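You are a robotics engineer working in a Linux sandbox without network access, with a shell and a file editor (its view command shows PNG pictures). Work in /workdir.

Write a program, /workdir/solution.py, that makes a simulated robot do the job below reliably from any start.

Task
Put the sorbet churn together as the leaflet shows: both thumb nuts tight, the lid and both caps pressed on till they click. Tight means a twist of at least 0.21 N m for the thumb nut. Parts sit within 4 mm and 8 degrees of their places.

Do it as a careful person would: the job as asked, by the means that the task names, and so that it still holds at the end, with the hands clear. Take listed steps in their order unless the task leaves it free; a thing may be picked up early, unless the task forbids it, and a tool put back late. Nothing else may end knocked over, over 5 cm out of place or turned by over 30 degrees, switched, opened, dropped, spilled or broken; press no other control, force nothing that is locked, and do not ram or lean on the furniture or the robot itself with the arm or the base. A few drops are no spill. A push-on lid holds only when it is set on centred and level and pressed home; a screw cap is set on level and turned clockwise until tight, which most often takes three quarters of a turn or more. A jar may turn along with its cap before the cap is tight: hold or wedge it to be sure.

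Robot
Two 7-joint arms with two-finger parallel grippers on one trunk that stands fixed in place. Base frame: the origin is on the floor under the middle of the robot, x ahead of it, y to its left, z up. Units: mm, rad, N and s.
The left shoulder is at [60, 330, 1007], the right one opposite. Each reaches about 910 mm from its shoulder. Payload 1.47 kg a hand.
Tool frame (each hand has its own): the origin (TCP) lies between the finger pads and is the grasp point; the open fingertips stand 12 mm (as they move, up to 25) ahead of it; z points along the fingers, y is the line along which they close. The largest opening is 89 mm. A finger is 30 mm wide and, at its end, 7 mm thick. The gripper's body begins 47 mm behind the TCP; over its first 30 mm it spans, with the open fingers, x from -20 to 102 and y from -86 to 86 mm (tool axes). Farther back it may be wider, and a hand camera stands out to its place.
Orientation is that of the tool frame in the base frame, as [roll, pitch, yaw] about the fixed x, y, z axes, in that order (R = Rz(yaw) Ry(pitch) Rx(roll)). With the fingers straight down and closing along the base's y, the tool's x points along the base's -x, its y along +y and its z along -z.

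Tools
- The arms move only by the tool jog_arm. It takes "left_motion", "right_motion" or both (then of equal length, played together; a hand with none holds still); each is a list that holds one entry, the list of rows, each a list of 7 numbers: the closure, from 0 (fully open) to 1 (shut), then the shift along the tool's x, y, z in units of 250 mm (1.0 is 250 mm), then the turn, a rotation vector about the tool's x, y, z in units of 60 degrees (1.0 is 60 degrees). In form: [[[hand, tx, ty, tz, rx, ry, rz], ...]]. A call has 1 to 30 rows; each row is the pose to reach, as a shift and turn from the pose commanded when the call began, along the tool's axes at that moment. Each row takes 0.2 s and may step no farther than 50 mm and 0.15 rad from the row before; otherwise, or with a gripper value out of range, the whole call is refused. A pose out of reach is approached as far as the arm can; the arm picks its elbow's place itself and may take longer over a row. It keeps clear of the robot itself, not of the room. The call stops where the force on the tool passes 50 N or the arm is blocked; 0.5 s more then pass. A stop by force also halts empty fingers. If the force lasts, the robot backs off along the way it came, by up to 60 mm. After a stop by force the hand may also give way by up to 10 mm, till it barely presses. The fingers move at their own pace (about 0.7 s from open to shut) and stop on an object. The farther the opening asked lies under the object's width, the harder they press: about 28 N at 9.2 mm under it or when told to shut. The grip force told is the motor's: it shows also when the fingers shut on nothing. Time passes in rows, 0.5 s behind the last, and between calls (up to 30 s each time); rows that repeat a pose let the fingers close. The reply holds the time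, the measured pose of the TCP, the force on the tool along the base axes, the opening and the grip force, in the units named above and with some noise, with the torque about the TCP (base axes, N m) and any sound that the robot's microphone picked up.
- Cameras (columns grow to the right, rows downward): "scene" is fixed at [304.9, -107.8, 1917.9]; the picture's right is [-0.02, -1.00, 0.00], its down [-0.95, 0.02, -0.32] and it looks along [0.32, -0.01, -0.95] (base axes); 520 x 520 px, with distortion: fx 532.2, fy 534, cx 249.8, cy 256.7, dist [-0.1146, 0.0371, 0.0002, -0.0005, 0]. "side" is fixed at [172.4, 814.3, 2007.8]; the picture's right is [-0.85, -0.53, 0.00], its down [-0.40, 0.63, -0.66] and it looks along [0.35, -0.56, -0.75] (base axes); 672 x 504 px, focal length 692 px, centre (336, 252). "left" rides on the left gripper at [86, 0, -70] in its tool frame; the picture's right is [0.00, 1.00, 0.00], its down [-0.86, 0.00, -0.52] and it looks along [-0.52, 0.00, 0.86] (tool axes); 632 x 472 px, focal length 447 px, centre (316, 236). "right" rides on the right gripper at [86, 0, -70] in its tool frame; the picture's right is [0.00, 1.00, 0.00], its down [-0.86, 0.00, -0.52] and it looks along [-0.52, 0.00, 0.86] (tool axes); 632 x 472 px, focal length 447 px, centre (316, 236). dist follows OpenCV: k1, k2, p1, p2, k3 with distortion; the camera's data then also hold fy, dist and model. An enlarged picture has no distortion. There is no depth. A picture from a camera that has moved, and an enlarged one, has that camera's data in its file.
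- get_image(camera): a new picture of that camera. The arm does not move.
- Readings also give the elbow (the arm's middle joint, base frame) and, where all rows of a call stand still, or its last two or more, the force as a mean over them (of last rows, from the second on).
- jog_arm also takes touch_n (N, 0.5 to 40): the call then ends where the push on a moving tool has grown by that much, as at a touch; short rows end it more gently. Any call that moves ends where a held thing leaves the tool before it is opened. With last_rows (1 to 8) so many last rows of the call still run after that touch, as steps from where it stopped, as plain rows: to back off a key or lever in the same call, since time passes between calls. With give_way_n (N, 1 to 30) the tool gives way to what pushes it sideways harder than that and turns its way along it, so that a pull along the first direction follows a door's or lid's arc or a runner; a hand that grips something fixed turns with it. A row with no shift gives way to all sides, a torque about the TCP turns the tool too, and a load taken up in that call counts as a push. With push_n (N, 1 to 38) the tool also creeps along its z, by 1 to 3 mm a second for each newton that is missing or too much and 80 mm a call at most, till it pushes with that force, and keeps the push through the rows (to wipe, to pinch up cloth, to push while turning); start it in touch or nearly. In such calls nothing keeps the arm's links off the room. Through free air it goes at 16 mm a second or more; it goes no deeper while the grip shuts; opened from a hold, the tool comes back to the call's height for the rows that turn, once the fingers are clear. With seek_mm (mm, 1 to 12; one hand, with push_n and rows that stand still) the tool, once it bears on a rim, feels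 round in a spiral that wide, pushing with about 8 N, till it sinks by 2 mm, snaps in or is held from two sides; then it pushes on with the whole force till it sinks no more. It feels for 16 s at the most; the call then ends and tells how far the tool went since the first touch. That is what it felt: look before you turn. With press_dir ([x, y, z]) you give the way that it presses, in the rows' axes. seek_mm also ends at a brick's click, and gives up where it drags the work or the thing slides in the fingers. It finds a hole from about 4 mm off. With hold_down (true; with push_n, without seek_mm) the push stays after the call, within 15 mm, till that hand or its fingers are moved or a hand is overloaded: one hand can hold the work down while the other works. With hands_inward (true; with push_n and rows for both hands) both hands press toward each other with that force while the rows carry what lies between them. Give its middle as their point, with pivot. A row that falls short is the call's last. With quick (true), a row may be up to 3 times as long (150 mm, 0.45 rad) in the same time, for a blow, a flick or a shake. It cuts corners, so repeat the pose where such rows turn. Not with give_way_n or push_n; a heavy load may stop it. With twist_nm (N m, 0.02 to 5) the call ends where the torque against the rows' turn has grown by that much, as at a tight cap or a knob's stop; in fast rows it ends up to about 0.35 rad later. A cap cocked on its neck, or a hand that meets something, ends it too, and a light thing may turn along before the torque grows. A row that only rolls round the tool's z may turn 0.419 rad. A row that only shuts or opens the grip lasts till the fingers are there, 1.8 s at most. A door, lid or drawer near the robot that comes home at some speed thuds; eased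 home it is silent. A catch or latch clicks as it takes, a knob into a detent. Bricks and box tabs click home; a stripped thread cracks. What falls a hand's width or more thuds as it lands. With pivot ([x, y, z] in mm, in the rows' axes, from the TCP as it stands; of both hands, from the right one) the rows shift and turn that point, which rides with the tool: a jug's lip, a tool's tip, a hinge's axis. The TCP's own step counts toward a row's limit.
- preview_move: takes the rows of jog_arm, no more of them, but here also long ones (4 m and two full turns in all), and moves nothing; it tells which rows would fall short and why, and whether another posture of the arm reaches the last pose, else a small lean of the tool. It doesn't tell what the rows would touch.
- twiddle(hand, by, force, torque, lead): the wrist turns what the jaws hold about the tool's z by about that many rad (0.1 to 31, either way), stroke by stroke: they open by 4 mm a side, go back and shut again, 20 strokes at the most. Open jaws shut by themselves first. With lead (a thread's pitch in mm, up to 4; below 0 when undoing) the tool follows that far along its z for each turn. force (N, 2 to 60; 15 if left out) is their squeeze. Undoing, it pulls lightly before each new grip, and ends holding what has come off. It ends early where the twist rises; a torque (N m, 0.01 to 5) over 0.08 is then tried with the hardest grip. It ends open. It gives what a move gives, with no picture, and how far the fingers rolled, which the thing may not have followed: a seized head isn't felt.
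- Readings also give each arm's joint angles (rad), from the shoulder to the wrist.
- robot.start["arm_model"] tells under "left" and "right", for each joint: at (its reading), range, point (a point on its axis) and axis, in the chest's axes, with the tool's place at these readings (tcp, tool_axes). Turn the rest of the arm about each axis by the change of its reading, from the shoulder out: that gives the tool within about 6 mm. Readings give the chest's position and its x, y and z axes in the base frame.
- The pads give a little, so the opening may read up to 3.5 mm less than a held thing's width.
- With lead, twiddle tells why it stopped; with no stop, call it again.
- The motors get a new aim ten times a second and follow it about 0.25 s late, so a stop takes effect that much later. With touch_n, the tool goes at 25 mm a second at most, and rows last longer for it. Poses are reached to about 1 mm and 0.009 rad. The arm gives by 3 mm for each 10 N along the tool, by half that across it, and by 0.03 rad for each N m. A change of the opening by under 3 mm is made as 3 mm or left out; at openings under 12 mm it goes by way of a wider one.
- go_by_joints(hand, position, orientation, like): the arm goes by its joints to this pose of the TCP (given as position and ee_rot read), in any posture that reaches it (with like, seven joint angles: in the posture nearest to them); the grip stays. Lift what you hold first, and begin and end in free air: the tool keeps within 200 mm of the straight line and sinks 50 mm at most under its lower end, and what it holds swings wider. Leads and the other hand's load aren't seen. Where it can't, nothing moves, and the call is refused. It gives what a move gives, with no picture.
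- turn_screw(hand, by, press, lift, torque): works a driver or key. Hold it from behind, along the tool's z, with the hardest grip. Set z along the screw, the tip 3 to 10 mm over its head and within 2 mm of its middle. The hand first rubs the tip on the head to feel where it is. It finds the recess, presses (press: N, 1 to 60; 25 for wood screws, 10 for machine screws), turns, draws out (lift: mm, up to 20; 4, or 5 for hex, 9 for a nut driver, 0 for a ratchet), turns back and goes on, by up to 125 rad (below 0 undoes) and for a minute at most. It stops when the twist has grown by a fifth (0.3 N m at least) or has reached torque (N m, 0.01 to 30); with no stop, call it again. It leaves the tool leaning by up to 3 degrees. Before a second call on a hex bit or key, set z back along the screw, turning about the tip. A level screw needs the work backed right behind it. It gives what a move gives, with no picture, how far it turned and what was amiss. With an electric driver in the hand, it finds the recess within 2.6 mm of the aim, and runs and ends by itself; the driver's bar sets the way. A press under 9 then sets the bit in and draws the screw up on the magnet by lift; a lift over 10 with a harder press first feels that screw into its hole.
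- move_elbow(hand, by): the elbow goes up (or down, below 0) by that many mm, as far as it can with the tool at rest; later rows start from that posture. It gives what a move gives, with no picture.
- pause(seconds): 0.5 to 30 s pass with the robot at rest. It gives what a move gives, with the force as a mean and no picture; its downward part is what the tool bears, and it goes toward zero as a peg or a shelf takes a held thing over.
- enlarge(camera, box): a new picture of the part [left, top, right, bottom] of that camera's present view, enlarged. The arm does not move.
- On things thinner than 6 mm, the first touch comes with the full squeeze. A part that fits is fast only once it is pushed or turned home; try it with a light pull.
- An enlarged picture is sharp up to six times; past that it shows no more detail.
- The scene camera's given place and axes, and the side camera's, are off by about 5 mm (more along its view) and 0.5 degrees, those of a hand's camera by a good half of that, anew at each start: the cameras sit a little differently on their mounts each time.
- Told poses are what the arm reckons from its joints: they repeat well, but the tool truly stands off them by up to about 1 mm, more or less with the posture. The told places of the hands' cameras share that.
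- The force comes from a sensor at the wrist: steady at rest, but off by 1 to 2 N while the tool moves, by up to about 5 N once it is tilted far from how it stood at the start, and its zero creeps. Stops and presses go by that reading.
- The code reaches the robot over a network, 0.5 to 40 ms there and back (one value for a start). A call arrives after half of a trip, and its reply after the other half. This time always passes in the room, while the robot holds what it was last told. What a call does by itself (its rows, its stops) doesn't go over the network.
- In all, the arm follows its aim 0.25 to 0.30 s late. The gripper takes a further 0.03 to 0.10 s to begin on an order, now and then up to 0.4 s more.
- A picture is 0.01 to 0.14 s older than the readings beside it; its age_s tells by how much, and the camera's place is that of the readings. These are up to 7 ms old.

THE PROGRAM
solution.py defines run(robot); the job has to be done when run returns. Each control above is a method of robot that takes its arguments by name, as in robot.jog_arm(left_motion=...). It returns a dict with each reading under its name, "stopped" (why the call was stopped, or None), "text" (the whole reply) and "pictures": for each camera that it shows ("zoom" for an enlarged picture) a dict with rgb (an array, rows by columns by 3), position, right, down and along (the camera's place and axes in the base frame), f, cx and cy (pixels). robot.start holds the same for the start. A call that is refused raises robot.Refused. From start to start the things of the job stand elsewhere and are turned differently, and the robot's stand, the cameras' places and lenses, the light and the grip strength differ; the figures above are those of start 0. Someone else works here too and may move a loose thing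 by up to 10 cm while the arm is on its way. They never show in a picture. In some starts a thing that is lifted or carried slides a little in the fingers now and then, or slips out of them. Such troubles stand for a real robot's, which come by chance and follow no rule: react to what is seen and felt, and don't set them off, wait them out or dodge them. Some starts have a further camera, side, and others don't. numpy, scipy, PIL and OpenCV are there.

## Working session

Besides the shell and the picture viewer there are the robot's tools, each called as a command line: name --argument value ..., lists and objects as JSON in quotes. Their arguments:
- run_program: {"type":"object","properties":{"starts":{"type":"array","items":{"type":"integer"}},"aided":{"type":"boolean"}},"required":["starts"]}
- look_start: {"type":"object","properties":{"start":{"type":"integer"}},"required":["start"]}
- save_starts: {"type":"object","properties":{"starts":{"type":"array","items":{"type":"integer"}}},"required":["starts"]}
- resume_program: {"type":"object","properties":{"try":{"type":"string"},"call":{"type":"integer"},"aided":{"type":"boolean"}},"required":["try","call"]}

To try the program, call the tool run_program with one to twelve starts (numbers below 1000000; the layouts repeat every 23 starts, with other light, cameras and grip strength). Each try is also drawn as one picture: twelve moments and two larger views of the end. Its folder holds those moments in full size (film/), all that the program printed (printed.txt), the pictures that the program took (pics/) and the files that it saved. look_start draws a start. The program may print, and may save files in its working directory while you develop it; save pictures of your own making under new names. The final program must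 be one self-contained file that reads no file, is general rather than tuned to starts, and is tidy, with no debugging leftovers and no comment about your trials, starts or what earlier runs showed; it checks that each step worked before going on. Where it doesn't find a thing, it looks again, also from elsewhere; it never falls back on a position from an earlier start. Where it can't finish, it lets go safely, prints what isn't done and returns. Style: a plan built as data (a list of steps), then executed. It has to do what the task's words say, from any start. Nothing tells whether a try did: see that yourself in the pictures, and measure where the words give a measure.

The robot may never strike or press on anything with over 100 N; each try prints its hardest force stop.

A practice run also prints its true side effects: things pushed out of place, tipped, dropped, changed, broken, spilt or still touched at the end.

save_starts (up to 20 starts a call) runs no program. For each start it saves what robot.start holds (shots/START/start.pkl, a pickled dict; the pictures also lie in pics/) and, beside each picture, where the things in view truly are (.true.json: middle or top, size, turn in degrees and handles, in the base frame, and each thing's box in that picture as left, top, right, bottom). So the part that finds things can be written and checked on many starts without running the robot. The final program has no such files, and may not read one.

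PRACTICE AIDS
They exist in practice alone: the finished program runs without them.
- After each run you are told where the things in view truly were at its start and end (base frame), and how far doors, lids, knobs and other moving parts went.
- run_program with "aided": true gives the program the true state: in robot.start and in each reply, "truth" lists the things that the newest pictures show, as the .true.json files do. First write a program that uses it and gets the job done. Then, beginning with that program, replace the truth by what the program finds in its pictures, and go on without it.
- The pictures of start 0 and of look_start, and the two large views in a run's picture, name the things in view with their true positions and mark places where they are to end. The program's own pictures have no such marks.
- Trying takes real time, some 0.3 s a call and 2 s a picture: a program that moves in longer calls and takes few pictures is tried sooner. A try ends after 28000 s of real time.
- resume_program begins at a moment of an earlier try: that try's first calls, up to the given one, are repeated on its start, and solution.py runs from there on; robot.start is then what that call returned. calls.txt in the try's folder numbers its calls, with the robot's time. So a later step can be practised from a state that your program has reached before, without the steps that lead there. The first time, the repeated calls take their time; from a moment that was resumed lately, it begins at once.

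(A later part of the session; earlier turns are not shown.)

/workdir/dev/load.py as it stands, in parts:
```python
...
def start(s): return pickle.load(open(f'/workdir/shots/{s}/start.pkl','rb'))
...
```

View /workdir/runs/018_start14/film.png

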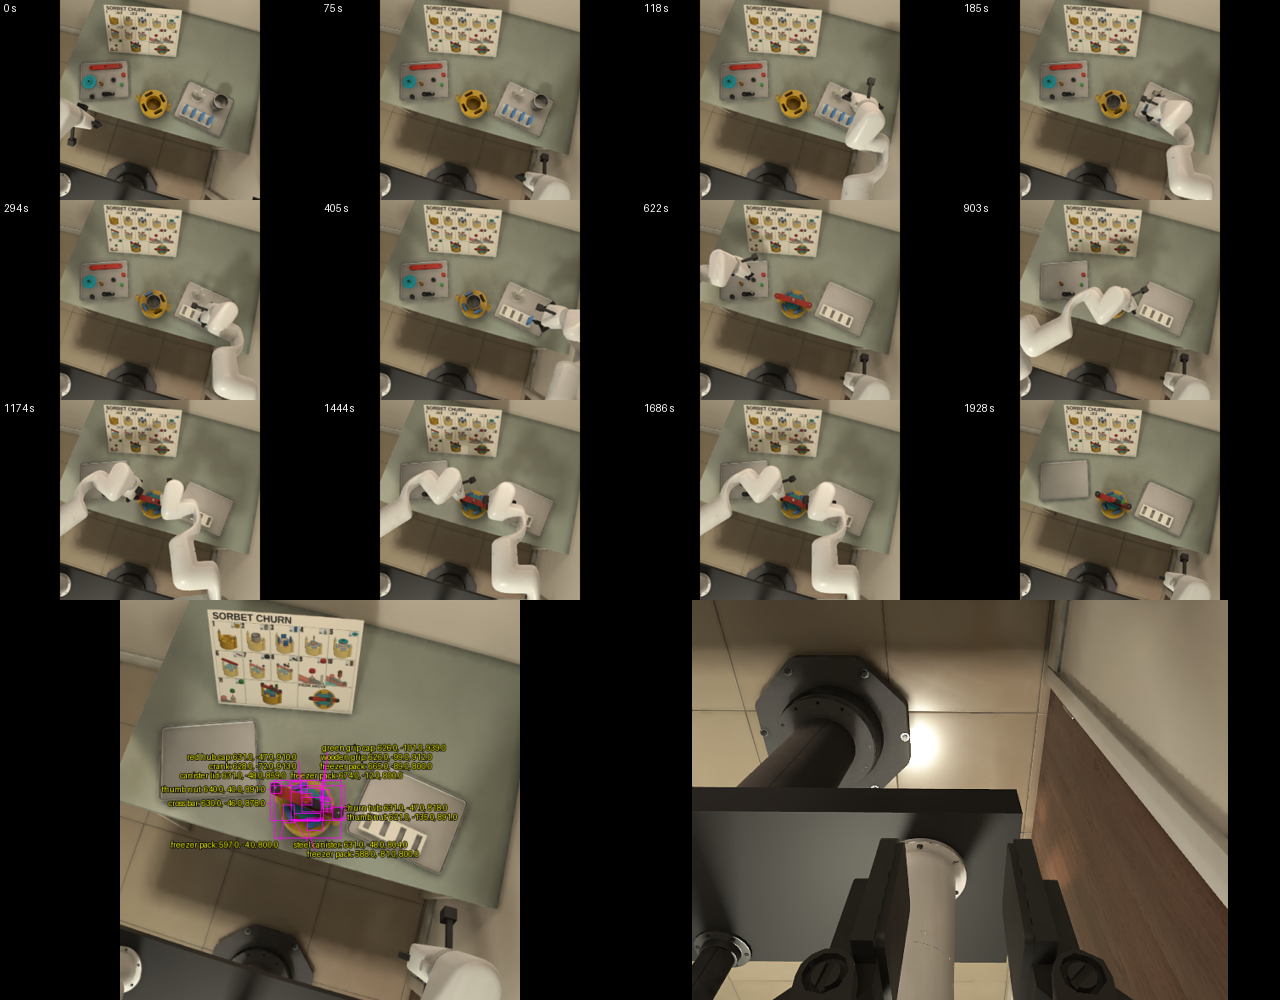

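```bash
cd /workdir/runs; stat -c '%y %n' 018_start0/* 018_start14/*.* 018_start14/pics/000_scene.png 018_start0/pics/000_scene.png 018_start14/film/* | cut -c12-19,36- | head -40; grep "twist " 018_start14/log.txt | awk '{printf "%s/%s ", $4,$5; if(NR%13==0) print ""}'; echo; head -30 018_start14/log.txt | cut -c1-600; nproc; uptime
```

```text
00:00:00 018_start0/calls.txt
14:13:06 018_start0/dev.pkl
14:13:19 018_start0/film
00:00:00 018_start0/film.png
14:13:06 018_start0/log.txt
14:12:20 018_start0/pics
14:13:06 018_start0/printed.txt
14:12:09 018_start0/solution.py
00:00:00 018_start14/calls.txt
15:08:43 018_start14/dev.pkl
00:00:00 018_start14/film.png
15:08:43 018_start14/log.txt
15:08:43 018_start14/printed.txt
14:12:08 018_start14/solution.py
00:00:00 018_start14/pics/000_scene.png
00:00:00 018_start0/pics/000_scene.png
00:00:00 018_start14/film/00_0s.png
00:00:00 018_start14/film/01_75s.png
00:00:00 018_start14/film/02_118s.png
00:00:00 018_start14/film/03_185s.png
00:00:00 018_start14/film/04_294s.png
00:00:00 018_start14/film/05_405s.png
00:00:00 018_start14/film/06_622s.png
00:00:00 018_start14/film/07_903s.png
00:00:00 018_start14/film/08_1174s.png
00:00:00 018_start14/film/09_1444s.png
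00:00:00 018_start14/film/10_1686s.png
00:00:00 018_start14/film/11_1928s.png
twiddle/fingers twiddle/fingers 0.010/h48.9 0.010/h48.9 0.050/h46.2 0.057/h43.0 0.057/h40.1 0.050/h37.3 0.103/h34.3 0.090/h31.3 0.160/h28.3 0.100/h25.2 0.117/h22.2 
0.117/h19.2 0.197/h16.1 0.097/h13.3 0.100/h10.1 0.093/h7.4 0.023/h4.2 0.023/h1.1 0.037/h-1.8 -0.007/h-4.8 -0.083/h-7.9 0.100/h-10.7 0.143/h-13.6 0.213/h-16.5 
0.330/h-19.3 0.003/h34.2 0.000/h34.2 -0.093/h31.0 0.160/h28.1 0.310/h25.2 0.133/h25.0 0.223/h21.9 0.163/h18.8 0.243/h15.9 0.153/h12.9 0.223/h9.8 0.183/h6.9 
0.163/h3.8 0.207/h0.9 0.200/h-2.1 0.137/h-5.3 0.153/h-8.1 0.117/h-11.3 0.100/h-14.3 0.053/h-17.6 0.003/h-20.9 0.193/h-23.3 0.303/h-26.2 0.270/h-26.5 0.300/h-29.7 
0.020/h3.4 0.023/h3.4 0.077/h0.2 0.083/h-2.6 0.097/h-5.5 0.117/h-8.4 0.073/h-11.6 0.097/h-14.6 0.187/h-17.6 0.170/h-20.4 0.257/h-23.2 0.260/h-26.1 0.263/h-29.5 
0.220/h-32.4 0.213/h-35.3 0.240/h-38.4 0.200/h-41.2 0.210/h-44.3 0.217/h-47.3 0.143/h-50.3 0.183/h-53.3 0.153/h-56.4 0.130/h-59.6 0.067/h-62.6 0.077/h-65.8 0.023/h-11.6 
0.023/h-11.6 -0.033/h-14.9 0.000/h-17.9 -0.060/h-21.0 -0.030/h-23.9 -0.070/h-27.0 0.220/h-29.8 0.243/h-32.5 0.257/h-35.5 0.243/h-38.5 0.267/h-41.7 0.250/h-44.5 0.200/h-47.5 
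0.183/h-50.6 0.157/h-53.7 0.143/h-56.8 0.083/h-59.8 0.033/h-62.9 -0.007/h-65.8 0.023/h-69.0 -0.057/h-71.8 -0.030/h-75.0 0.147/h-77.7 0.293/h-80.3 0.013/h13.0 0.013/h13.0 
0.153/h10.8 0.293/h7.7 0.243/h4.7 0.287/h1.7 0.237/h-1.4 0.253/h-4.6 0.217/h-7.5 0.227/h-10.3 0.210/h-13.6 0.147/h-16.6 0.157/h-19.6 0.123/h-22.3 0.103/h-25.4 
0.093/h-28.7 0.037/h-31.8 0.003/h-34.7 0.263/h-37.3 0.317/h-40.0 0.300/h-40.4 0.233/h-43.5 0.287/h-46.6 0.300/h-49.7 0.270/h-52.7 
    0 #0 FIND THE THINGS (real 0s)
    7 #3     48s tub:0.90r[3.7 4.2 0. ] yaw-0.3 lid:0.99r[ 6.   8.9 -4. ] s bar:0.77r[ 8.1  8.6 -4. ] yaw-0.3  pack:1.00r[ 4.1  2.6 -4.5] yaw-1.8  pack:1.00r[ 3.3  1.5 -4.5] yaw-0.9  pack:1.00r[ 4.6  1.3 -4.5] yaw-0.9  pack:1.00r[ 3.7  0.3 -4.5] yaw-2.6 ister:0.68r[ 3.5  0.6 -4. ] addle:0.75r[ 5.7  1.1 -4.5] yaw-2.4 crank:0.83r[ 5.9  6.7 -4. ] yaw-1.8 b nut:0.94r[ 6.4  6.9 -3.5] b nut:0.87r[ 5.2  8.6 -3.5] b cap:1.00r[ 7.7  7.2 -3.7]  grip:1.00r[ -16.4 -423.5   -4. ] p cap:1.00r[ 5.9  6.4 -3.7] tray:0.76r tray:0.76r aflet:0.60r (np.float32(-589.4118), np.float32(587.53577))
    7 #3 CALIBRATE THE HAND CAMERAS (real 57s)
   56 #16       < jog_arm left hand out of reach, approached as far as the arm can: row 5 (row 5: the arm is stretched; short by 3.0 mm and 0.087 rad)
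  100 #42     [array([-1.2, -0.3,  0.4,  0.1, -0. ,  0. ]), array([-0.2,  0.9, -0.5, -0. ,  0.2, -0.1])] tub:0.91[-0.3 -0.1  0.1] yaw-0.5
  100 #42 LOOK AT THE PARTS (real 160s)
  120 #54       LOST ['canister', 'wooden grip']
  120 #54       seek 0s ister:0.94[-0.7  0.5 -0.1]
  120 #54       seek 0s  grip:0.00r
  120 #54     5s tub:0.91[-0.3 -0.1  0.1] yaw-0.5 lid:1.00[-1.  -0.3 -0.1] s bar:0.74[-0.5  0.2 -0. ] yaw0.0  pack:0.83[-2.3  4.2 -0.5] yaw0.2  pack:0.96[-1.7  0.9 -0.6] yaw-0.2  pack:0.89[-1.2  0.5 -0.5] yaw-1.8  pack:0.90[-1.   0.3 -0.5] yaw0.8 ister:0.94[-0.7  0.5 -0.1] addle:0.76[-0.7  0.1 -0.5] yaw-0.9 crank:0.86[-0.2 -0.9 -0. ] yaw0.2 b nut:1.00[ 0.  -0.   0.5] b nut:0.89[-0.7 -0.3  0.5] b cap:1.00[-0.   0.1  0.3]  grip:0.00r p cap:1.00[-0.9 -0.9  0.3] tray:0.93[  4.7 620.1  -7.6] yaw28.9 tray:1.00[-0.3 -1.5 -7.7] yaw-0.6 aflet:0.60r
  120 #54 DRAW THE TUB WITHIN REACH (real 189s)
  120 #54    spot 0.0s [631.7 -47.1 740.1] h88 t0 -> False
  120 #54 CHECK THE HAND CAMERAS (real 189s)
  120 #54     [array([-1.2, -0.3,  0.4,  0.1, -0. ,  0. ]), array([-0.2,  0.9, -0.5, -0. ,  0.2, -0.1])] tub:0.91[-0.3 -0.1  0.1] yaw-0.5
  120 #54 CANISTER INTO THE TUB (real 189s)
  120 #54    plan 0.1s right [ 737.3 -401.5  843.5] h0 t18 open89 at(0, 0) margin114 berth10.0 score0.94 err[-0.7  0.5 -0.1]
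  127 #59    plan 0.1s right [ 738.4 -402.   843.4] h0 t18 open89 at(0, 0) margin113 berth10.0 score0.80 err[ 0.4 -0.  -0.2]
  134 #63    plan 0.1s right [ 738.5 -401.4  843.5] h0 t18 open89 at(0, 0) margin113 berth10.0 score0.74 err[ 0.5  0.6 -0.1]
  141 #68    grabbed w 78.9 f [-0.1  0.2  0. ]
  152 #74    in grip 0.80 by [ 0.   0.   0.2 -0.1 -0.2 -0.1] err[ 0.6 -0.1 -0. ]
  156 #78    sink True off [ 0.4  0.4 -0. ] f [-0.1  0.1 -0.3]
  166 #80       touch [633.  -46.7 853.6] [0.  0.2 0. ]
  166 #80    sink True off [ 0.9  0.2 -0.2] f [-0.2  0.1  1.7]
  166 #80    insert True off [ 0.9  0.2 -0.2] [633.  -46.7 853.6] h43 t18 w 78.9
  169 #84       refit canister 0.75 by [ 0.2 -0.1 -0.   0.2 -0.1  0. ] err[1.  1.3 0.1]
  169 #84 FREEZER PACK 1 INTO ITS SLOT (real 262s)
  169 #84    plan 0.9s right [ 648.1 -224.6  848.3] h81 t30 open58 at(0, 0) margin153 berth10.0 score0.83 err[-2.3  4.2 -0.5] yaw0.2
  178 #90    plan 0.6s right [ 646.7 -228.2  848.3] h80 t30 open58 at(0, 0) margin156 berth10.0 score0.74 err[-3.6  0.7 -0.5] yaw-0.9
  185 #94       refit tub 0.66 by [-1.   0.3  0.1  0.   0.   0.6] err[-0.1  0.8  0.2] yaw0.0
  185 #94    plan 0.4s right [ 648.8 -228.3  848.3] h80 t30 open58 at(0, 0) margin154 berth10.0 score0.78 err[-1.6  0.6 -0.5] yaw-0.7
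2
 15:16:43 up  5:22,  0 users,  load average: 0.08, 0.04, 0.03
```

```bash
cd /workdir; grep "twiddle" runs/018_start14/log.txt | cut -c1-400; ls runs; python3 -c "
import pickle
d=pickle.load(open('shots/14/start.pkl','rb'));print(d.keys());print(d['text'][:1500])"
```

```text
  732 #402       < twiddle fingers rolled: 18.675 | strokes: 7
  812 #413       < twiddle fingers rolled: 18.675 | strokes: 7
  842 #424       < twiddle fingers rolled: 0.367 | strokes: 2 | stopped: the twist at the wrist rose to the torque asked for
  979 #477       < twiddle fingers rolled: 18.5 | strokes: 7
 1058 #488       < twiddle fingers rolled: 18.675 | strokes: 7
 1088 #499       < twiddle fingers rolled: 0.367 | strokes: 2 | stopped: the twist at the wrist rose to the torque asked for
002_start0
003_start4
004_start19
005_start7
006_start14
007_start14
008_start14
009_start14
010_start14
011_start14
012_start14
013_start14
014_start14
015_start14
016_start0
016_start11
016_start15
016_start18
016_start2
016_start7
017_start14
018_start0
018_start14
dict_keys(['stopped', 'text', 'time_s', 'left_position', 'left_ee_rot', 'left_ft_force', 'left_ft_torque', 'left_width', 'left_grasp_force', 'left_joint angles', 'left_elbow', 'right_position', 'right_ee_rot', 'right_ft_force', 'right_ft_torque', 'right_width', 'right_grasp_force', 'right_joint angles', 'right_elbow', 'chest position', 'chest axes', 'pictures', 'arm_model'])
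time_s: 0.0
left_position: [423.2, 186.8, 1066.4]
left_ee_rot: [-3.141, 0.0, -3.141]
left_ft_force: [0.0, 0.0, 0.0]
left_ft_torque: [0.0, 0.0, 0.0]
left_width: 88.8
left_grasp_force: 0.1
left_joint angles: [0.675, -0.312, -0.253, 2.061, -0.079, 1.384, -2.695]
left_elbow: [36.0, 366.0, 1300.9]
right_position: [268.7, -537.0, 1064.4]
right_ee_rot: [3.142, 0.0, -3.142]
right_ft_force: [0.0, 0.0, 0.0]
right_ft_torque: [0.0, 0.0, 0.0]
right_width: 88.8
right_grasp_force: 0.0
right_joint angles: [-0.724, -0.635, -0.04, 2.321, -0.024, 1.456, 2.388]
right_elbow: [-40.2, -244.0, 1274.0]
chest position: [-0.1, 0.2, 1006.8]
chest axes: [[1.0, 0.0, 0.0], [0.0, 1.0, 0.0], [0.0, 0.0, 1.0]]
```

```bash
cd /workdir; for r in 013 014 015; do echo == $r; cut -c1-200 runs/${r}_start14/printed.txt | tail -48; done; cat dev/e10.py | head -60
```

```text
== 013
right move [ 630.06 -159.48  949.01] err [ 1.14 -0.62  1.39] rot [-0.18 -0.19  0.12] f [ 0.7 -0.6  0.7] w 46.0 t 385.3 None 
right move [ 630.2  -150.93  925.51] err [-1.7   0.13 -1.61] rot [ 0.11 -0.09  0.1 ] f [-0.1  0.2  0. ] w 46.0 t 386.2 None 
   settle [0.7  0.73 0.99] [ 0.11 -0.2   0.12]
   settle [-0.1  -0.77  0.59] [ 0.11 -0.09  0.04]
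   settle [-0.1   0.53  0.49] [-0.    0.09 -0.18]
   settle [-0.1   0.53  0.19] [-0.    0.09 -0.18]
right move [ 630.35 -142.38  902.02] err [-0.15 -0.02 -0.22] rot [-0.    0.09 -0.18] f [0.2 0.3 0.1] w 46.0 t 391.6 None 
right grip 0 -> 29.7 25.1 f [-0.5 -0.2  0.2] 
[-0.    0.45  0.25  1.69  0.28  0.95  1.64] [233.9, -316.8, 1248.1] [257.1, 234.0, 1209.0]
  twiddle {'by': 31, 'force': 15, 'lead': 1.25, 'torque': 0.32} [633.6  42.2 911.1] f [-0.2  0.1  0.3] tq [-0.02 -0.03  0.03] w 42.1 -2.815 454.6 fingers rolled: 16.057 | strokes: 7
[('churn tub', [632.0, -46.0, 818.0], -91.0), ('thumb nut', [583.0, 318.0, 751.0], -39.0), ('thumb nut', [634.0, 42.0, 891.0], -43.0)]
(array([-0.3,  0.2,  0. ]), array([-0.04,  0.01,  0.04]))
  twiddle {'by': 31, 'force': 15, 'lead': 1.25, 'torque': 0.32} [633.7  42.3 911.2] f [0.3 0.7 0.2] tq [-0.11  0.04  0.02] w 39.1 0.047 474.2 fingers rolled: 0.017 | strokes: 2 | stopped: the twist at
[('churn tub', [632.0, -46.0, 818.0], -91.0), ('thumb nut', [583.0, 318.0, 751.0], -39.0), ('thumb nut', [634.0, 42.0, 891.0], -49.0)]
(array([-0.2,  0.7, -0.1]), array([-0.03,  0.01,  0.04]))
left move [633.7  42.3 913.8] err [-0.5  0.  -0.2] rot [0.02 0.02 0.16] f [-0.2  0.   0. ] w 39.1 t 476.8 None 
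   settle [ 0.4  0.3 -0.3] [0.02 0.02 0.16]
   settle [ 0.4  0.2 -0.2] [0.02 0.02 0.16]
   settle [-0.5 -0.2 -0.2] [ 0.03  0.02 -0.41]
   settle [-0.2 -0.1  0.1] [-0.02 -0.02  0.16]
left grip 0 -> 28.1 25.3 f [0.3 0.  0.2] 
[-0.03  0.    0.01]
turn 37.1 [-0.1   0.03  0.13] [1.4 0.7 0.1] [633.9  42.2 914.1] 
turn 34.2 [ 0.   -0.02  0.11] [-1.4  0.   0.2] [633.5  41.9 914.1] 
turn 31.3 [0.06 0.13 0.1 ] [ 1.8 -0.7  0.1] [634.1  42.1 914.1] 
turn 28.1 [0.03 0.01 0.09] [ 1.2 -0.2 -0.2] [634.4  42.4 914.1] 
turn 25.2 [-0.13 -0.03  0.12] [-0.2  0.7  0.2] [633.7  42.3 914.2] 
turn 22.3 [-0.02  0.    0.02] [ 0.7 -0.5  0. ] [633.6  42.2 914.2] 
turn 19.2 [-0.02  0.08  0.01] [0.1 0.2 0.2] [633.6  42.2 914.2] 
turn 16.2 [0.   0.04 0.13] [ 1.3 -0.3 -0.3] [633.9  42.3 914.2] 
turn 13.2 [-0.07 -0.06  0.14] [ 0.3  0.2 -0.5] [633.9  42.3 914.2] 
turn 10.4 [-0.08 -0.03  0.14] [ 0.1  0.1 -0.2] [633.9  42.2 914.2] 
turn 7.3 [-0.08 -0.04  0.17] [-0.2  0.   0. ] [633.9  42.2 914.2] 
turn 4.4 [-0.08 -0.03  0.15] [0.1 0.2 0.1] [633.9  42.2 914.2] 
turn 1.4 [-0.02 -0.02  0.14] [0.1 0.3 0.1] [634.   42.2 914.2] 
turn -1.6 [ 0.03 -0.06  0.14] [ 0.1 -0.5  0. ] [634.   42.2 914.2] 
turn -4.6 [-0.05 -0.02  0.17] [-0.1 -0.2 -0.1] [634.   42.1 914.2] 
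turn -7.8 [-0.06 -0.04  0.17] [-0.1  0.1 -0.3] [634.   42.1 914.1] 
turn -10.6 [-0.04  0.04  0.17] [ 0.5  0.2 -0.2] [634.   42.1 914.1] 
turn -13.6 [ 0.03 -0.03  0.19] [-0.2 -0.5  0.3] [634.   42.  914.1] 
turn -16.6 [-0.05 -0.01  0.15] [0.3 0.  0.3] [634.   42.  914.1] 
turn -19.6 [ 0.03 -0.09  0.19] [-0.2 -0.1 -0.2] [634.1  41.9 914.1] 
turn -22.5 [-0.07  0.    0.19] [ 0.4 -0.2  0.2] [634.1  41.9 914.1] 
turn -25.6 [-0.05 -0.07  0.19] [-0.4  0.2  0. ] [634.1  41.9 914.1] 
turn -28.5 [-0.05  0.01  0.27] [ 0.7 -0.1 -0.3] [634.1  41.8 914.1] 
turn -31.7 [-0.03 -0.03  0.21] [-0.1 -0.4 -0.1] [633.8  42.  914.1] 
turn -34.4 [ 0.03 -0.02  0.19] [ 0.1 -0.9 -0.4] [633.9  41.9 914.1] 
[('churn tub', [632.0, -46.0, 818.0], -91.0), ('thumb nut', [583.0, 318.0, 751.0], -39.0), ('thumb nut', [634.0, 42.0, 891.0], -96.0)]
== 014
[('bar', [633.0, -46.0, 878.0], -91.0, 0), ('nut', [634.0, 42.0, 891.0], -49.0, 0)] [633.7  42.2 911. ] 39.1
left move [633.7  42.2 912.8] err [-0.1 -0.2  0.5] rot [ 0.09 -0.25  0.13] f [0.  0.5 0.1] w 39.1 t 477.4 None 
   settle [ 0.3  0.2 -0.4] [-0.04  0.23  0.02]
   settle [ 0.3  0.3 -0.2] [-0.04  0.23  0.02]
   settle [-0.1 -0.1  0.2] [ 0.14 -0.27  0.02]
   settle [-0.1 -0.1  0. ] [ 0.14 -0.27  0.02]
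[('bar', [633.0, -46.0, 878.0], -91.0, 0), ('nut', [634.0, 42.0, 891.0], -49.0, 0)]
left grip 0 -> 26.9 25.1 f [ 1.1  0.9 -0.2] 
[('bar', [633.0, -46.0, 878.0], -91.0, 0), ('nut', [634.0, 42.0, 891.0], -49.0, 0)]
turn 73.6 [-0.05 -0.05 -0.1 ] [0.  0.8 0.1] 26.9 | [-0.01  0.01  0.06] [0.1 0.5 0. ] [('bar', [633.0, -46.0, 878.0], -91.0, 0), ('nut', [634.0, 42.0, 891.0], -45.0, 0)] 
turn 77.7 [-0.01 -0.05 -0.04] [-0.3  0.1 -0.4] 26.9 | [-0.05  0.04  0.08] [0.3 0.6 0. ] [('bar', [633.0, -46.0, 878.0], -91.0, 0), ('nut', [634.0, 42.0, 891.0], -41.0, 0)] 
turn 81.8 [-0.07 -0.05 -0.05] [-0.3  0.6 -0.2] 26.9 | [-0.04  0.03  0.09] [0.4 0.7 0. ] [('bar', [633.0, -46.0, 878.0], -91.0, 0), ('nut', [634.0, 42.0, 891.0], -37.0, 0)] 
turn 85.9 [-0.01  0.02 -0.06] [-0.1  0.1  0. ] 26.9 | [-0.02  0.02  0.08] [0.6 0.6 0. ] [('bar', [633.0, -46.0, 878.0], -91.0, 0), ('nut', [634.0, 42.0, 891.0], -33.0, 0)] 
turn 89.7 [-0.06 -0.08 -0.05] [-0.6  0.1  0.1] 26.9 | [-0.05  0.05  0.06] [0.6 0.7 0.1] [('bar', [633.0, -46.0, 878.0], -91.0, 0), ('nut', [634.0, 42.0, 891.0], -29.0, 0)] 
turn 93.7 [ 0.    0.07 -0.06] [ 0.5  0.1 -0.1] 26.9 | [-0.03  0.    0.08] [ 0.4  0.7 -0.3] [('bar', [633.0, -46.0, 878.0], -91.0, 0), ('nut', [634.0, 42.0, 891.0], -25.0, 0)] 
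turn 88.0 [-0.09  0.03  0.09] [-0.6  1.   0. ] 26.0 | [-0.06  0.    0.04] [0.7 0.7 0.1] [('bar', [633.0, -46.0, 878.0], -91.0, 0), ('nut', [634.0, 42.0, 891.0], -26.0, 0)] 
turn 82.0 [-0.05 -0.07  0.11] [-0.1  0.9  0. ] 26.0 | [-0.06  0.06  0.04] [0.4 0.9 0. ] [('bar', [633.0, -46.0, 878.0], -91.0, 0), ('nut', [634.0, 42.0, 891.0], -32.0, 0)] 
turn 76.2 [0.04 0.08 0.12] [ 1.  -0.4 -0.2] 26.0 | [-0.08  0.01 -0.03] [-0.5  0.6 -0.1] [('bar', [633.0, -46.0, 878.0], -91.0, 0), ('nut', [634.0, 42.0, 891.0], -37.0, 0)] 
turn 70.2 [-0.06  0.    0.1 ] [-1.2  0.8  0.7] 26.0 | [0.01 0.06 0.07] [ 0.7  0.9 -0.1] [('bar', [633.0, -46.0, 878.0], -91.0, 0), ('nut', [634.0, 42.0, 891.0], -43.0, 0)] 
turn 64.4 [ 0.   -0.02  0.12] [ 0.3  0.  -0.1] 26.0 | [-0.04  0.    0.  ] [-0.4  0.6  0. ] [('bar', [633.0, -46.0, 878.0], -91.0, 0), ('nut', [634.0, 42.0, 891.0], -48.0, 0)] 
turn 58.3 [-0.02 -0.03  0.13] [ 0.1 -0.4  0.1] 26.0 | [-0.07  0.    0.02] [-0.5  0.9  0. ] [('bar', [633.0, -46.0, 878.0], -91.0, 0), ('nut', [634.0, 42.0, 891.0], -54.0, 0)] 
turn 52.1 [0.02 0.   0.13] [ 0.5 -0.1 -0.2] 26.0 | [-0.02  0.04  0.01] [-0.2  0.6  0. ] [('bar', [633.0, -46.0, 878.0], -91.0, 0), ('nut', [634.0, 42.0, 891.0], -60.0, 0)] 
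turn 46.2 [-0.07  0.04  0.2 ] [ 3.  -0.4  0. ] 26.0 | [-0.03  0.    0.01] [-0.9  0.6  0. ] [('bar', [633.0, -46.0, 878.0], -91.0, 0), ('nut', [634.0, 42.0, 891.0], -66.0, 0)] 
turn 40.2 [-0.05 -0.06  0.18] [ 2.9 -0.7 -0.1] 26.0 | [-0.04  0.02  0.02] [-0.8  0.8  0.1] [('bar', [633.0, -46.0, 878.0], -91.0, 0), ('nut', [634.0, 42.0, 891.0], -72.0, 0)] 
turn 34.4 [-0.01 -0.02  0.15] [ 3.4 -0.1  0.2] 26.0 | [-0.08  0.06  0.03] [-0.7  0.8  0.2] [('bar', [633.0, -46.0, 878.0], -91.0, 0), ('nut', [634.0, 42.0, 891.0], -77.0, 0)] 
turn 28.2 [-0.05 -0.04  0.19] [ 2.9 -0.4 -0.3] 26.0 | [-0.04  0.03  0.03] [-0.8  0.7  0.2] [('bar', [633.0, -46.0, 878.0], -91.0, 0), ('nut', [634.0, 42.0, 891.0], -83.0, 0)] 
turn 22.4 [ 0.04 -0.12  0.21] [ 4.1 -0.4  0. ] 26.0 | [-0.02  0.    0.06] [-1.3  0.4  0.4] [('bar', [633.0, -46.0, 878.0], -91.0, 0), ('nut', [634.0, 42.0, 891.0], -89.0, 0)] 
turn 16.5 [ 0.02 -0.04  0.18] [-0.4  0.4  0.4] 26.0 | [-0.07  0.05 -0.02] [-0.1  1.  -0.2] [('bar', [633.0, -46.0, 878.0], -91.0, 0), ('nut', [634.0, 42.0, 891.0], -94.0, 0)] 
turn 10.3 [0.06 0.05 0.25] [ 1.2 -1.3 -0.5] 26.0 | [-0.01  0.04 -0.02] [-1.2  0.6  0. ] [('bar', [633.0, -46.0, 878.0], -91.0, 0), ('nut', [634.0, 42.0, 891.0], -100.0, 0)] 
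turn 4.4 [-0.11 -0.06  0.19] [2.7 0.4 0. ] 26.0 | [-0.03  0.04 -0.08] [-1.   0.8 -0.1] [('bar', [633.0, -46.0, 878.0], -91.0, 0), ('nut', [634.0, 42.0, 891.0], -106.0, 0)] 
turn -1.8 [ 0.02 -0.05  0.2 ] [-0.8  0.3 -0.1] 26.5 | [-0.04  0.01  0.  ] [-1.   1.  -0.3] [('bar', [633.0, -46.0, 878.0], -91.0, 0), ('nut', [634.0, 42.0, 891.0], -111.0, 0)] 
right grip 46 -> 46.0 0.1 f [ 0.2  0.4 -0.3] 
turn -7.5 [0.01 0.01 0.45] [-0.3  0.1 -0.3] 27.1 | [-0.03  0.06  0.03] [ 0.5  0.4 -0.3] [('bar', [633.0, -46.0, 878.0], -92.0, 0), ('nut', [634.0, 42.0, 891.0], -111.0, 0)] 
turn -13.6 [-0.2   0.02  0.31] [ 0.6 -0.4 -0.1] 27.6 | [-0.04  0.04  0.02] [ 0.3  0.4 -0.1] [('bar', [633.0, -46.0, 878.0], -92.0, 0), ('nut', [634.0, 42.0, 891.0], -111.0, 0)] 
turn -19.7 [ 0.15 -0.08  0.13] [ 0.1 -0.3  0.1] 28.1 | [-0.03  0.01  0.01] [ 0.1  0.3 -0.4] [('bar', [633.0, -46.0, 878.0], -92.0, 0), ('nut', [634.0, 42.0, 891.0], -111.0, 0)] 
turn -25.7 [-0.13  0.1   0.12] [0.2 0.5 0.2] 28.1 | [-0.01  0.03  0.01] [ 0.2  0.2 -0.2] [('bar', [633.0, -46.0, 878.0], -92.0, 0), ('nut', [634.0, 42.0, 891.0], -111.0, 0)] 
turn -31.9 [-0.05 -0.02 -0.05] [ 0.  -0.6  0.4] 27.1 | [-0.02  0.03  0.01] [ 0.3  0.3 -0.4] [('bar', [633.0, -46.0, 878.0], -92.0, 0), ('nut', [634.0, 42.0, 891.0], -111.0, 0)] 
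== 015
   settle [ 0.17  0.57 -0.94] [ 0.08 -0.09  0.11]
   settle [0.17 0.77 0.06] [ 0.08 -0.09 -0.  ]
   settle [-0.63 -0.63  0.16] [ 0.08 -0.09 -0.  ]
   settle [ 0.77 -0.23  0.06] [-0.08  0.43  0.09]
  down [ 630.5 -138.7  920.1] f [0.1 0.  0.4] tq [-0.02  0.03  0.  ] w 0.0 393.8 stopped in row 7 (right hand): the force on the tool changed by as much as was asked; the commanded pose now lies on th
  push 15 {'hold_down': True} [ 630.9 -138.5  919.9] f [-7.4 -2.9 16. ] tq [-0.07  0.27  0.02] w 0.0 395.1 
  twiddle {'by': 31, 'force': 15, 'lead': 1.25, 'torque': 0.32} [633.5  40.8 914.5] f [ 0.2  0.4 -0.2] tq [-0.07  0.02  0.01] w 42.1 0.087 462.0 fingers rolled: 16.109 | strokes: 8 | stopped: the twis
[('tub', [632.0, -47.0, 818.0], -91.0, 0), ('nut', [634.0, 41.0, 891.0], -2.0, 0)]
(array([-4.9, -2.2, 14.6]), array([-0.02,  0.19,  0.01]))
left move [633.5  40.8 913.8] err [0.2 0.2 0.3] rot [-0.    0.15 -0.12] f [-0.1  0.5  0.1] w 39.1 t 464.4 None 
left grip 0 -> 28.1 24.6 f [0.5 0.7 0.1] 
[-0.17 -0.14 -0.01] [('tub', [632.0, -47.0, 818.0], -91.0, 0), ('nut', [634.0, 41.0, 891.0], -2.0, 0)]
turn 37.0 0.14 [0.12, 0.1, 0.02] [0.  0.6 0. ] 27.6 | [-5.4 -2.1 15. ] [('tub', [632.0, -46.0, 818.0], -92.0, 0), ('nut', [634.0, 42.0, 891.0], -2.0, 0)] 
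turn 33.8 0.12 [0.07, 0.02, -0.01] [-2.4 -0.4 -0.1] 27.6 | [-4.7 -1.8 14.5] [('tub', [632.0, -46.0, 818.0], -92.0, 0), ('nut', [635.0, 42.0, 891.0], -3.0, 0)] 
turn 31.0 0.14 [0.12, 0.09, 0.06] [ 0.6  2.9 -0.2] 27.1 | [-5.  -1.7 15. ] [('tub', [632.0, -46.0, 818.0], -92.0, 0), ('nut', [635.0, 42.0, 892.0], -3.0, 0)] 
turn 27.9 0.05 [-0.02, 0.0, -0.02] [ 0.9 -0.7  0. ] 27.1 | [-4.6 -1.6 14.5] [('tub', [632.0, -46.0, 818.0], -92.0, 0), ('nut', [635.0, 42.0, 891.0], -3.0, 0)] 
turn 24.8 0.02 [-0.01, -0.02, -0.05] [-0.9  2.9  0.6] 26.5 | [-4.8 -1.9 14.7] [('tub', [632.0, -46.0, 818.0], -92.0, 0), ('nut', [635.0, 42.0, 892.0], -2.0, 0)] 
turn 22.0 -0.06 [-0.01, 0.02, -0.08] [-2.1  1.5  0. ] 26.0 | [-4.5 -1.6 14.5] [('tub', [632.0, -46.0, 818.0], -92.0, 0), ('nut', [635.0, 42.0, 891.0], -2.0, 0)] 
turn 19.1 0.26 [0.13, 0.09, 0.14] [2.  0.4 0. ] 26.0 | [-5.8 -2.1 15.1] [('tub', [632.0, -46.0, 818.0], -92.0, 0), ('nut', [636.0, 42.0, 891.0], -3.0, 0)] 
turn 16.2 0.27 [0.1, 0.22, 0.14] [1.2 1.9 0.1] 26.0 | [-5.5 -2.4 14.7] [('tub', [632.0, -46.0, 818.0], -92.0, 0), ('nut', [636.0, 42.0, 892.0], -6.0, 0)] 
turn 13.4 0.26 [0.16, 0.15, 0.08] [0.  1.7 0.1] 26.0 | [-6.  -2.2 15.2] [('tub', [632.0, -46.0, 818.0], -92.0, 0), ('nut', [636.0, 42.0, 891.0], -8.0, 0)] 
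turn 10.4 0.43 [0.3, 0.19, 0.13] [-0.7  3.1  0. ] 26.0 | [-5.8 -2.3 14.8] [('tub', [633.0, -46.0, 818.0], -92.0, 0), ('nut', [636.0, 42.0, 892.0], -10.0, 0)] 
turn 7.2 0.32 [0.33, 0.19, 0.2] [0.7 3.2 0.1] 26.0 | [-6.5 -2.8 15.3] [('tub', [633.0, -46.0, 818.0], -92.0, 0), ('nut', [637.0, 42.0, 892.0], -13.0, 0)] 
turn 4.3 0.32 [0.29, 0.2, 0.21] [1.7 3.2 0. ] 26.5 | [-6.4 -2.3 15.1] [('tub', [633.0, -45.0, 818.0], -93.0, 0), ('nut', [637.0, 42.0, 891.0], -14.0, 0)] 
turn 1.3 0.28 [0.28, 0.25, 0.22] [ 0.5  3.4 -0.4] 26.9 | [-6.3 -2.2 15.2] [('tub', [633.0, -46.0, 818.0], -93.0, 0), ('nut', [637.0, 42.0, 892.0], -15.0, 0)] 
turn -1.7 0.37 [0.28, 0.21, 0.23] [0.  3.1 0.3] 27.1 | [-6.5 -2.3 15. ] [('tub', [633.0, -46.0, 818.0], -93.0, 0), ('nut', [637.0, 42.0, 892.0], -16.0, 0)] 
turn 2.0 -0.01 [0.01, 0.0, 0.04] [ 0.2  3.4 -0.3] 26.9 | [-5.8 -2.9 14.6] [('tub', [633.0, -46.0, 818.0], -92.0, 0), ('nut', [636.0, 42.0, 892.0], -15.0, 0)] 
turn 5.8 0.04 [0.07, 0.06, 0.07] [ 0.8  2.9 -0.1] 26.0 | [-5.5 -2.7 14.6] [('tub', [633.0, -46.0, 818.0], -92.0, 0), ('nut', [636.0, 42.0, 892.0], -15.0, 0)] 
turn 9.7 -0.25 [-0.15, -0.17, -0.11] [-3.4  2.5 -0.4] 26.0 | [-3.6 -2.8 14. ] [('tub', [632.0, -46.0, 818.0], -92.0, 0), ('nut', [634.0, 42.0, 891.0], -14.0, 0)] 
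turn 13.5 -0.33 [-0.22, -0.14, -0.13] [-2.1  3.1 -0.5] 26.0 | [-3.3 -3.2 13.9] [('tub', [632.0, -46.0, 818.0], -92.0, 0), ('nut', [635.0, 42.0, 891.0], -11.0, 0)] 
turn 17.7 -0.26 [-0.18, -0.13, -0.08] [-2.6  3.7  0. ] 26.0 | [-3.7 -3.2 14.1] [('tub', [632.0, -46.0, 818.0], -92.0, 0), ('nut', [635.0, 42.0, 892.0], -6.0, 0)] 
turn 21.9 -0.19 [-0.12, -0.08, -0.07] [-2.4  3.5  0.1] 26.0 | [-3.6 -3.2 14.2] [('tub', [632.0, -46.0, 818.0], -92.0, 0), ('nut', [635.0, 42.0, 891.0], -2.0, 0)] 
turn 25.8 -0.12 [-0.03, -0.03, -0.01] [ 1.6 -0.4 -0.2] 26.0 | [-4.1 -3.4 14.5] [('tub', [632.0, -46.0, 818.0], -92.0, 0), ('nut', [635.0, 42.0, 891.0], 2.0, 0)] 
turn 30.0 -0.09 [-0.02, 0.02, -0.04] [ 2.4  0.  -0.1] 26.0 | [-3.8 -3.4 13.9] [('tub', [632.0, -46.0, 818.0], -92.0, 0), ('nut', [635.0, 42.0, 891.0], 6.0, 0)] 
turn 33.8 -0.05 [0.01, 0.02, -0.02] [ 2.5  0.  -0.1] 26.0 | [-3.2 -2.9 14.1] [('tub', [632.0, -46.0, 818.0], -92.0, 0), ('nut', [635.0, 42.0, 891.0], 10.0, 0)] 
turn 38.0 -0.02 [0.0, -0.01, -0.01] [ 2.3 -0.1 -0.3] 26.0 | [-2.9 -3.1 13.7] [('tub', [632.0, -46.0, 818.0], -92.0, 0), ('nut', [635.0, 42.0, 891.0], 14.0, 0)] 
turn 34.1 0.08 [0.04, 0.05, 0.04] [ 1.5  0.3 -0.3] 26.0 | [-3.6 -3.5 14.2] [('tub', [632.0, -46.0, 818.0], -92.0, 0), ('nut', [635.0, 42.0, 891.0], 10.0, 0)] 
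turn 30.0 0.1 [0.08, 0.04, 0.09] [ 2.8 -0.1 -0.2] 26.0 | [-3.6 -3.5 13.9] [('tub', [632.0, -46.0, 818.0], -92.0, 0), ('nut', [635.0, 42.0, 891.0], 6.0, 0)] 
turn 26.1 0.18 [0.11, 0.05, 0.1] [ 1.6  2.  -0.6] 26.0 | [-3.9 -3.8 14.1] [('tub', [632.0, -46.0, 818.0], -92.0, 0), ('nut', [635.0, 42.0, 891.0], 3.0, 0)] 
turn 21.9 0.25 [0.15, 0.1, 0.09] [-1.4  4.1  0.4] 25.5 | [-3.6 -3.6 13.8] [('tub', [632.0, -46.0, 818.0], -92.0, 0), ('nut', [635.0, 42.0, 891.0], -1.0, 0)] 
turn 18.3 0.24 [0.13, 0.17, 0.14] [ 0.8  3.2 -0.1] 26.0 | [-4.1 -3.6 14.2] [('tub', [633.0, -46.0, 818.0], -92.0, 0), ('nut', [636.0, 42.0, 891.0], -4.0, 0)] 
turn 14.1 0.35 [0.22, 0.2, 0.13] [-0.3  3.5  0.1] 26.0 | [-4.1 -3.8 14.2] [('tub', [633.0, -46.0, 818.0], -92.0, 0), ('nut', [636.0, 42.0, 891.0], -7.0, 0)] 
turn 10.3 0.36 [0.26, 0.16, 0.2] [-0.5  3.6  0. ] 26.0 | [-3.  -3.6 13.9] [('tub', [633.0, -46.0, 818.0], -92.0, 0), ('nut', [636.0, 42.0, 891.0], -11.0, 0)] 
turn 6.3 0.45 [0.32, 0.27, 0.18] [ 0.1  3.2 -0.3] 26.5 | [-4.  -3.8 14.6] [('tub', [633.0, -46.0, 818.0], -92.0, 0), ('nut', [636.0, 42.0, 891.0], -14.0, 0)] 
turn 2.2 0.37 [0.31, 0.25, 0.21] [ 0.3  3.5 -0.1] 26.9 | [-4.8 -3.7 14.7] [('tub', [633.0, -46.0, 818.0], -92.0, 0), ('nut', [636.0, 42.0, 891.0], -14.0, 0)] 
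turn -1.8 0.32 [0.31, 0.27, 0.25] [ 0.4  3.9 -0.6] 27.1 | [-5.3 -3.4 14.7] [('tub', [633.0, -45.0, 818.0], -93.0, 0), ('nut', [638.0, 43.0, 892.0], -15.0, 0)] 
turn -5.5 0.28 [0.28, 0.23, 0.24] [ 0.   4.  -0.4] 27.6 | [-5.9 -3.3 15.2] [('tub', [634.0, -45.0, 818.0], -93.0, 0), ('nut', [638.0, 43.0, 892.0], -16.0, 0)] 
turn -9.4 0.34 [0.27, 0.21, 0.23] [0.3 4.8 0.2] 27.6 | [-5.9 -3.7 14.7] [('tub', [634.0, -45.0, 818.0], -93.0, 0), ('nut', [639.0, 42.0, 892.0], -17.0, 0)] 
def twid(a,**kw):
    r=a.take(a.robot.twiddle(hand=a.name,**kw)); print('  twiddle',kw,a.p,'f',a.f,'tq',a.tq,'w',a.width,a.q[6],r['time_s'],extra(r)); return r
def yaw(a): return math.degrees(math.atan2(a.R[1,0],a.R[0,0]))
def state(robot):
    r=robot.get_image(camera='left');return [(t['name'][-3:],t['centre'],t['yaw'],t['tilt']) for t in r['truth'] if ('nut' in t['name'] and t['centre'][2]>800) or 'bar' in t['name']]
def turn(a,b,n,d):
    for k in range(n):
        a.jog([[1,0,0,0,0,0,d/60]]*4);b.take(a.r);print('turn',round(yaw(a),1),a.tq,a.f,a.width,'|',b.tq,b.f,state(a.robot),extra(a.r))
def run(robot):
    a=Arm(robot,'left');b=Arm(robot,'right');print(state(robot),a.p,a.width)
    a.closure=.55;settle(a,[a.p[0],a.p[1],884+4+24.8],orient(70));print(state(robot))
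    a.grip(0);print(state(robot))
    turn(a,b,6,-4);turn(a,b,16,6)
    b.grip(46);turn(a,b,5,6)
```

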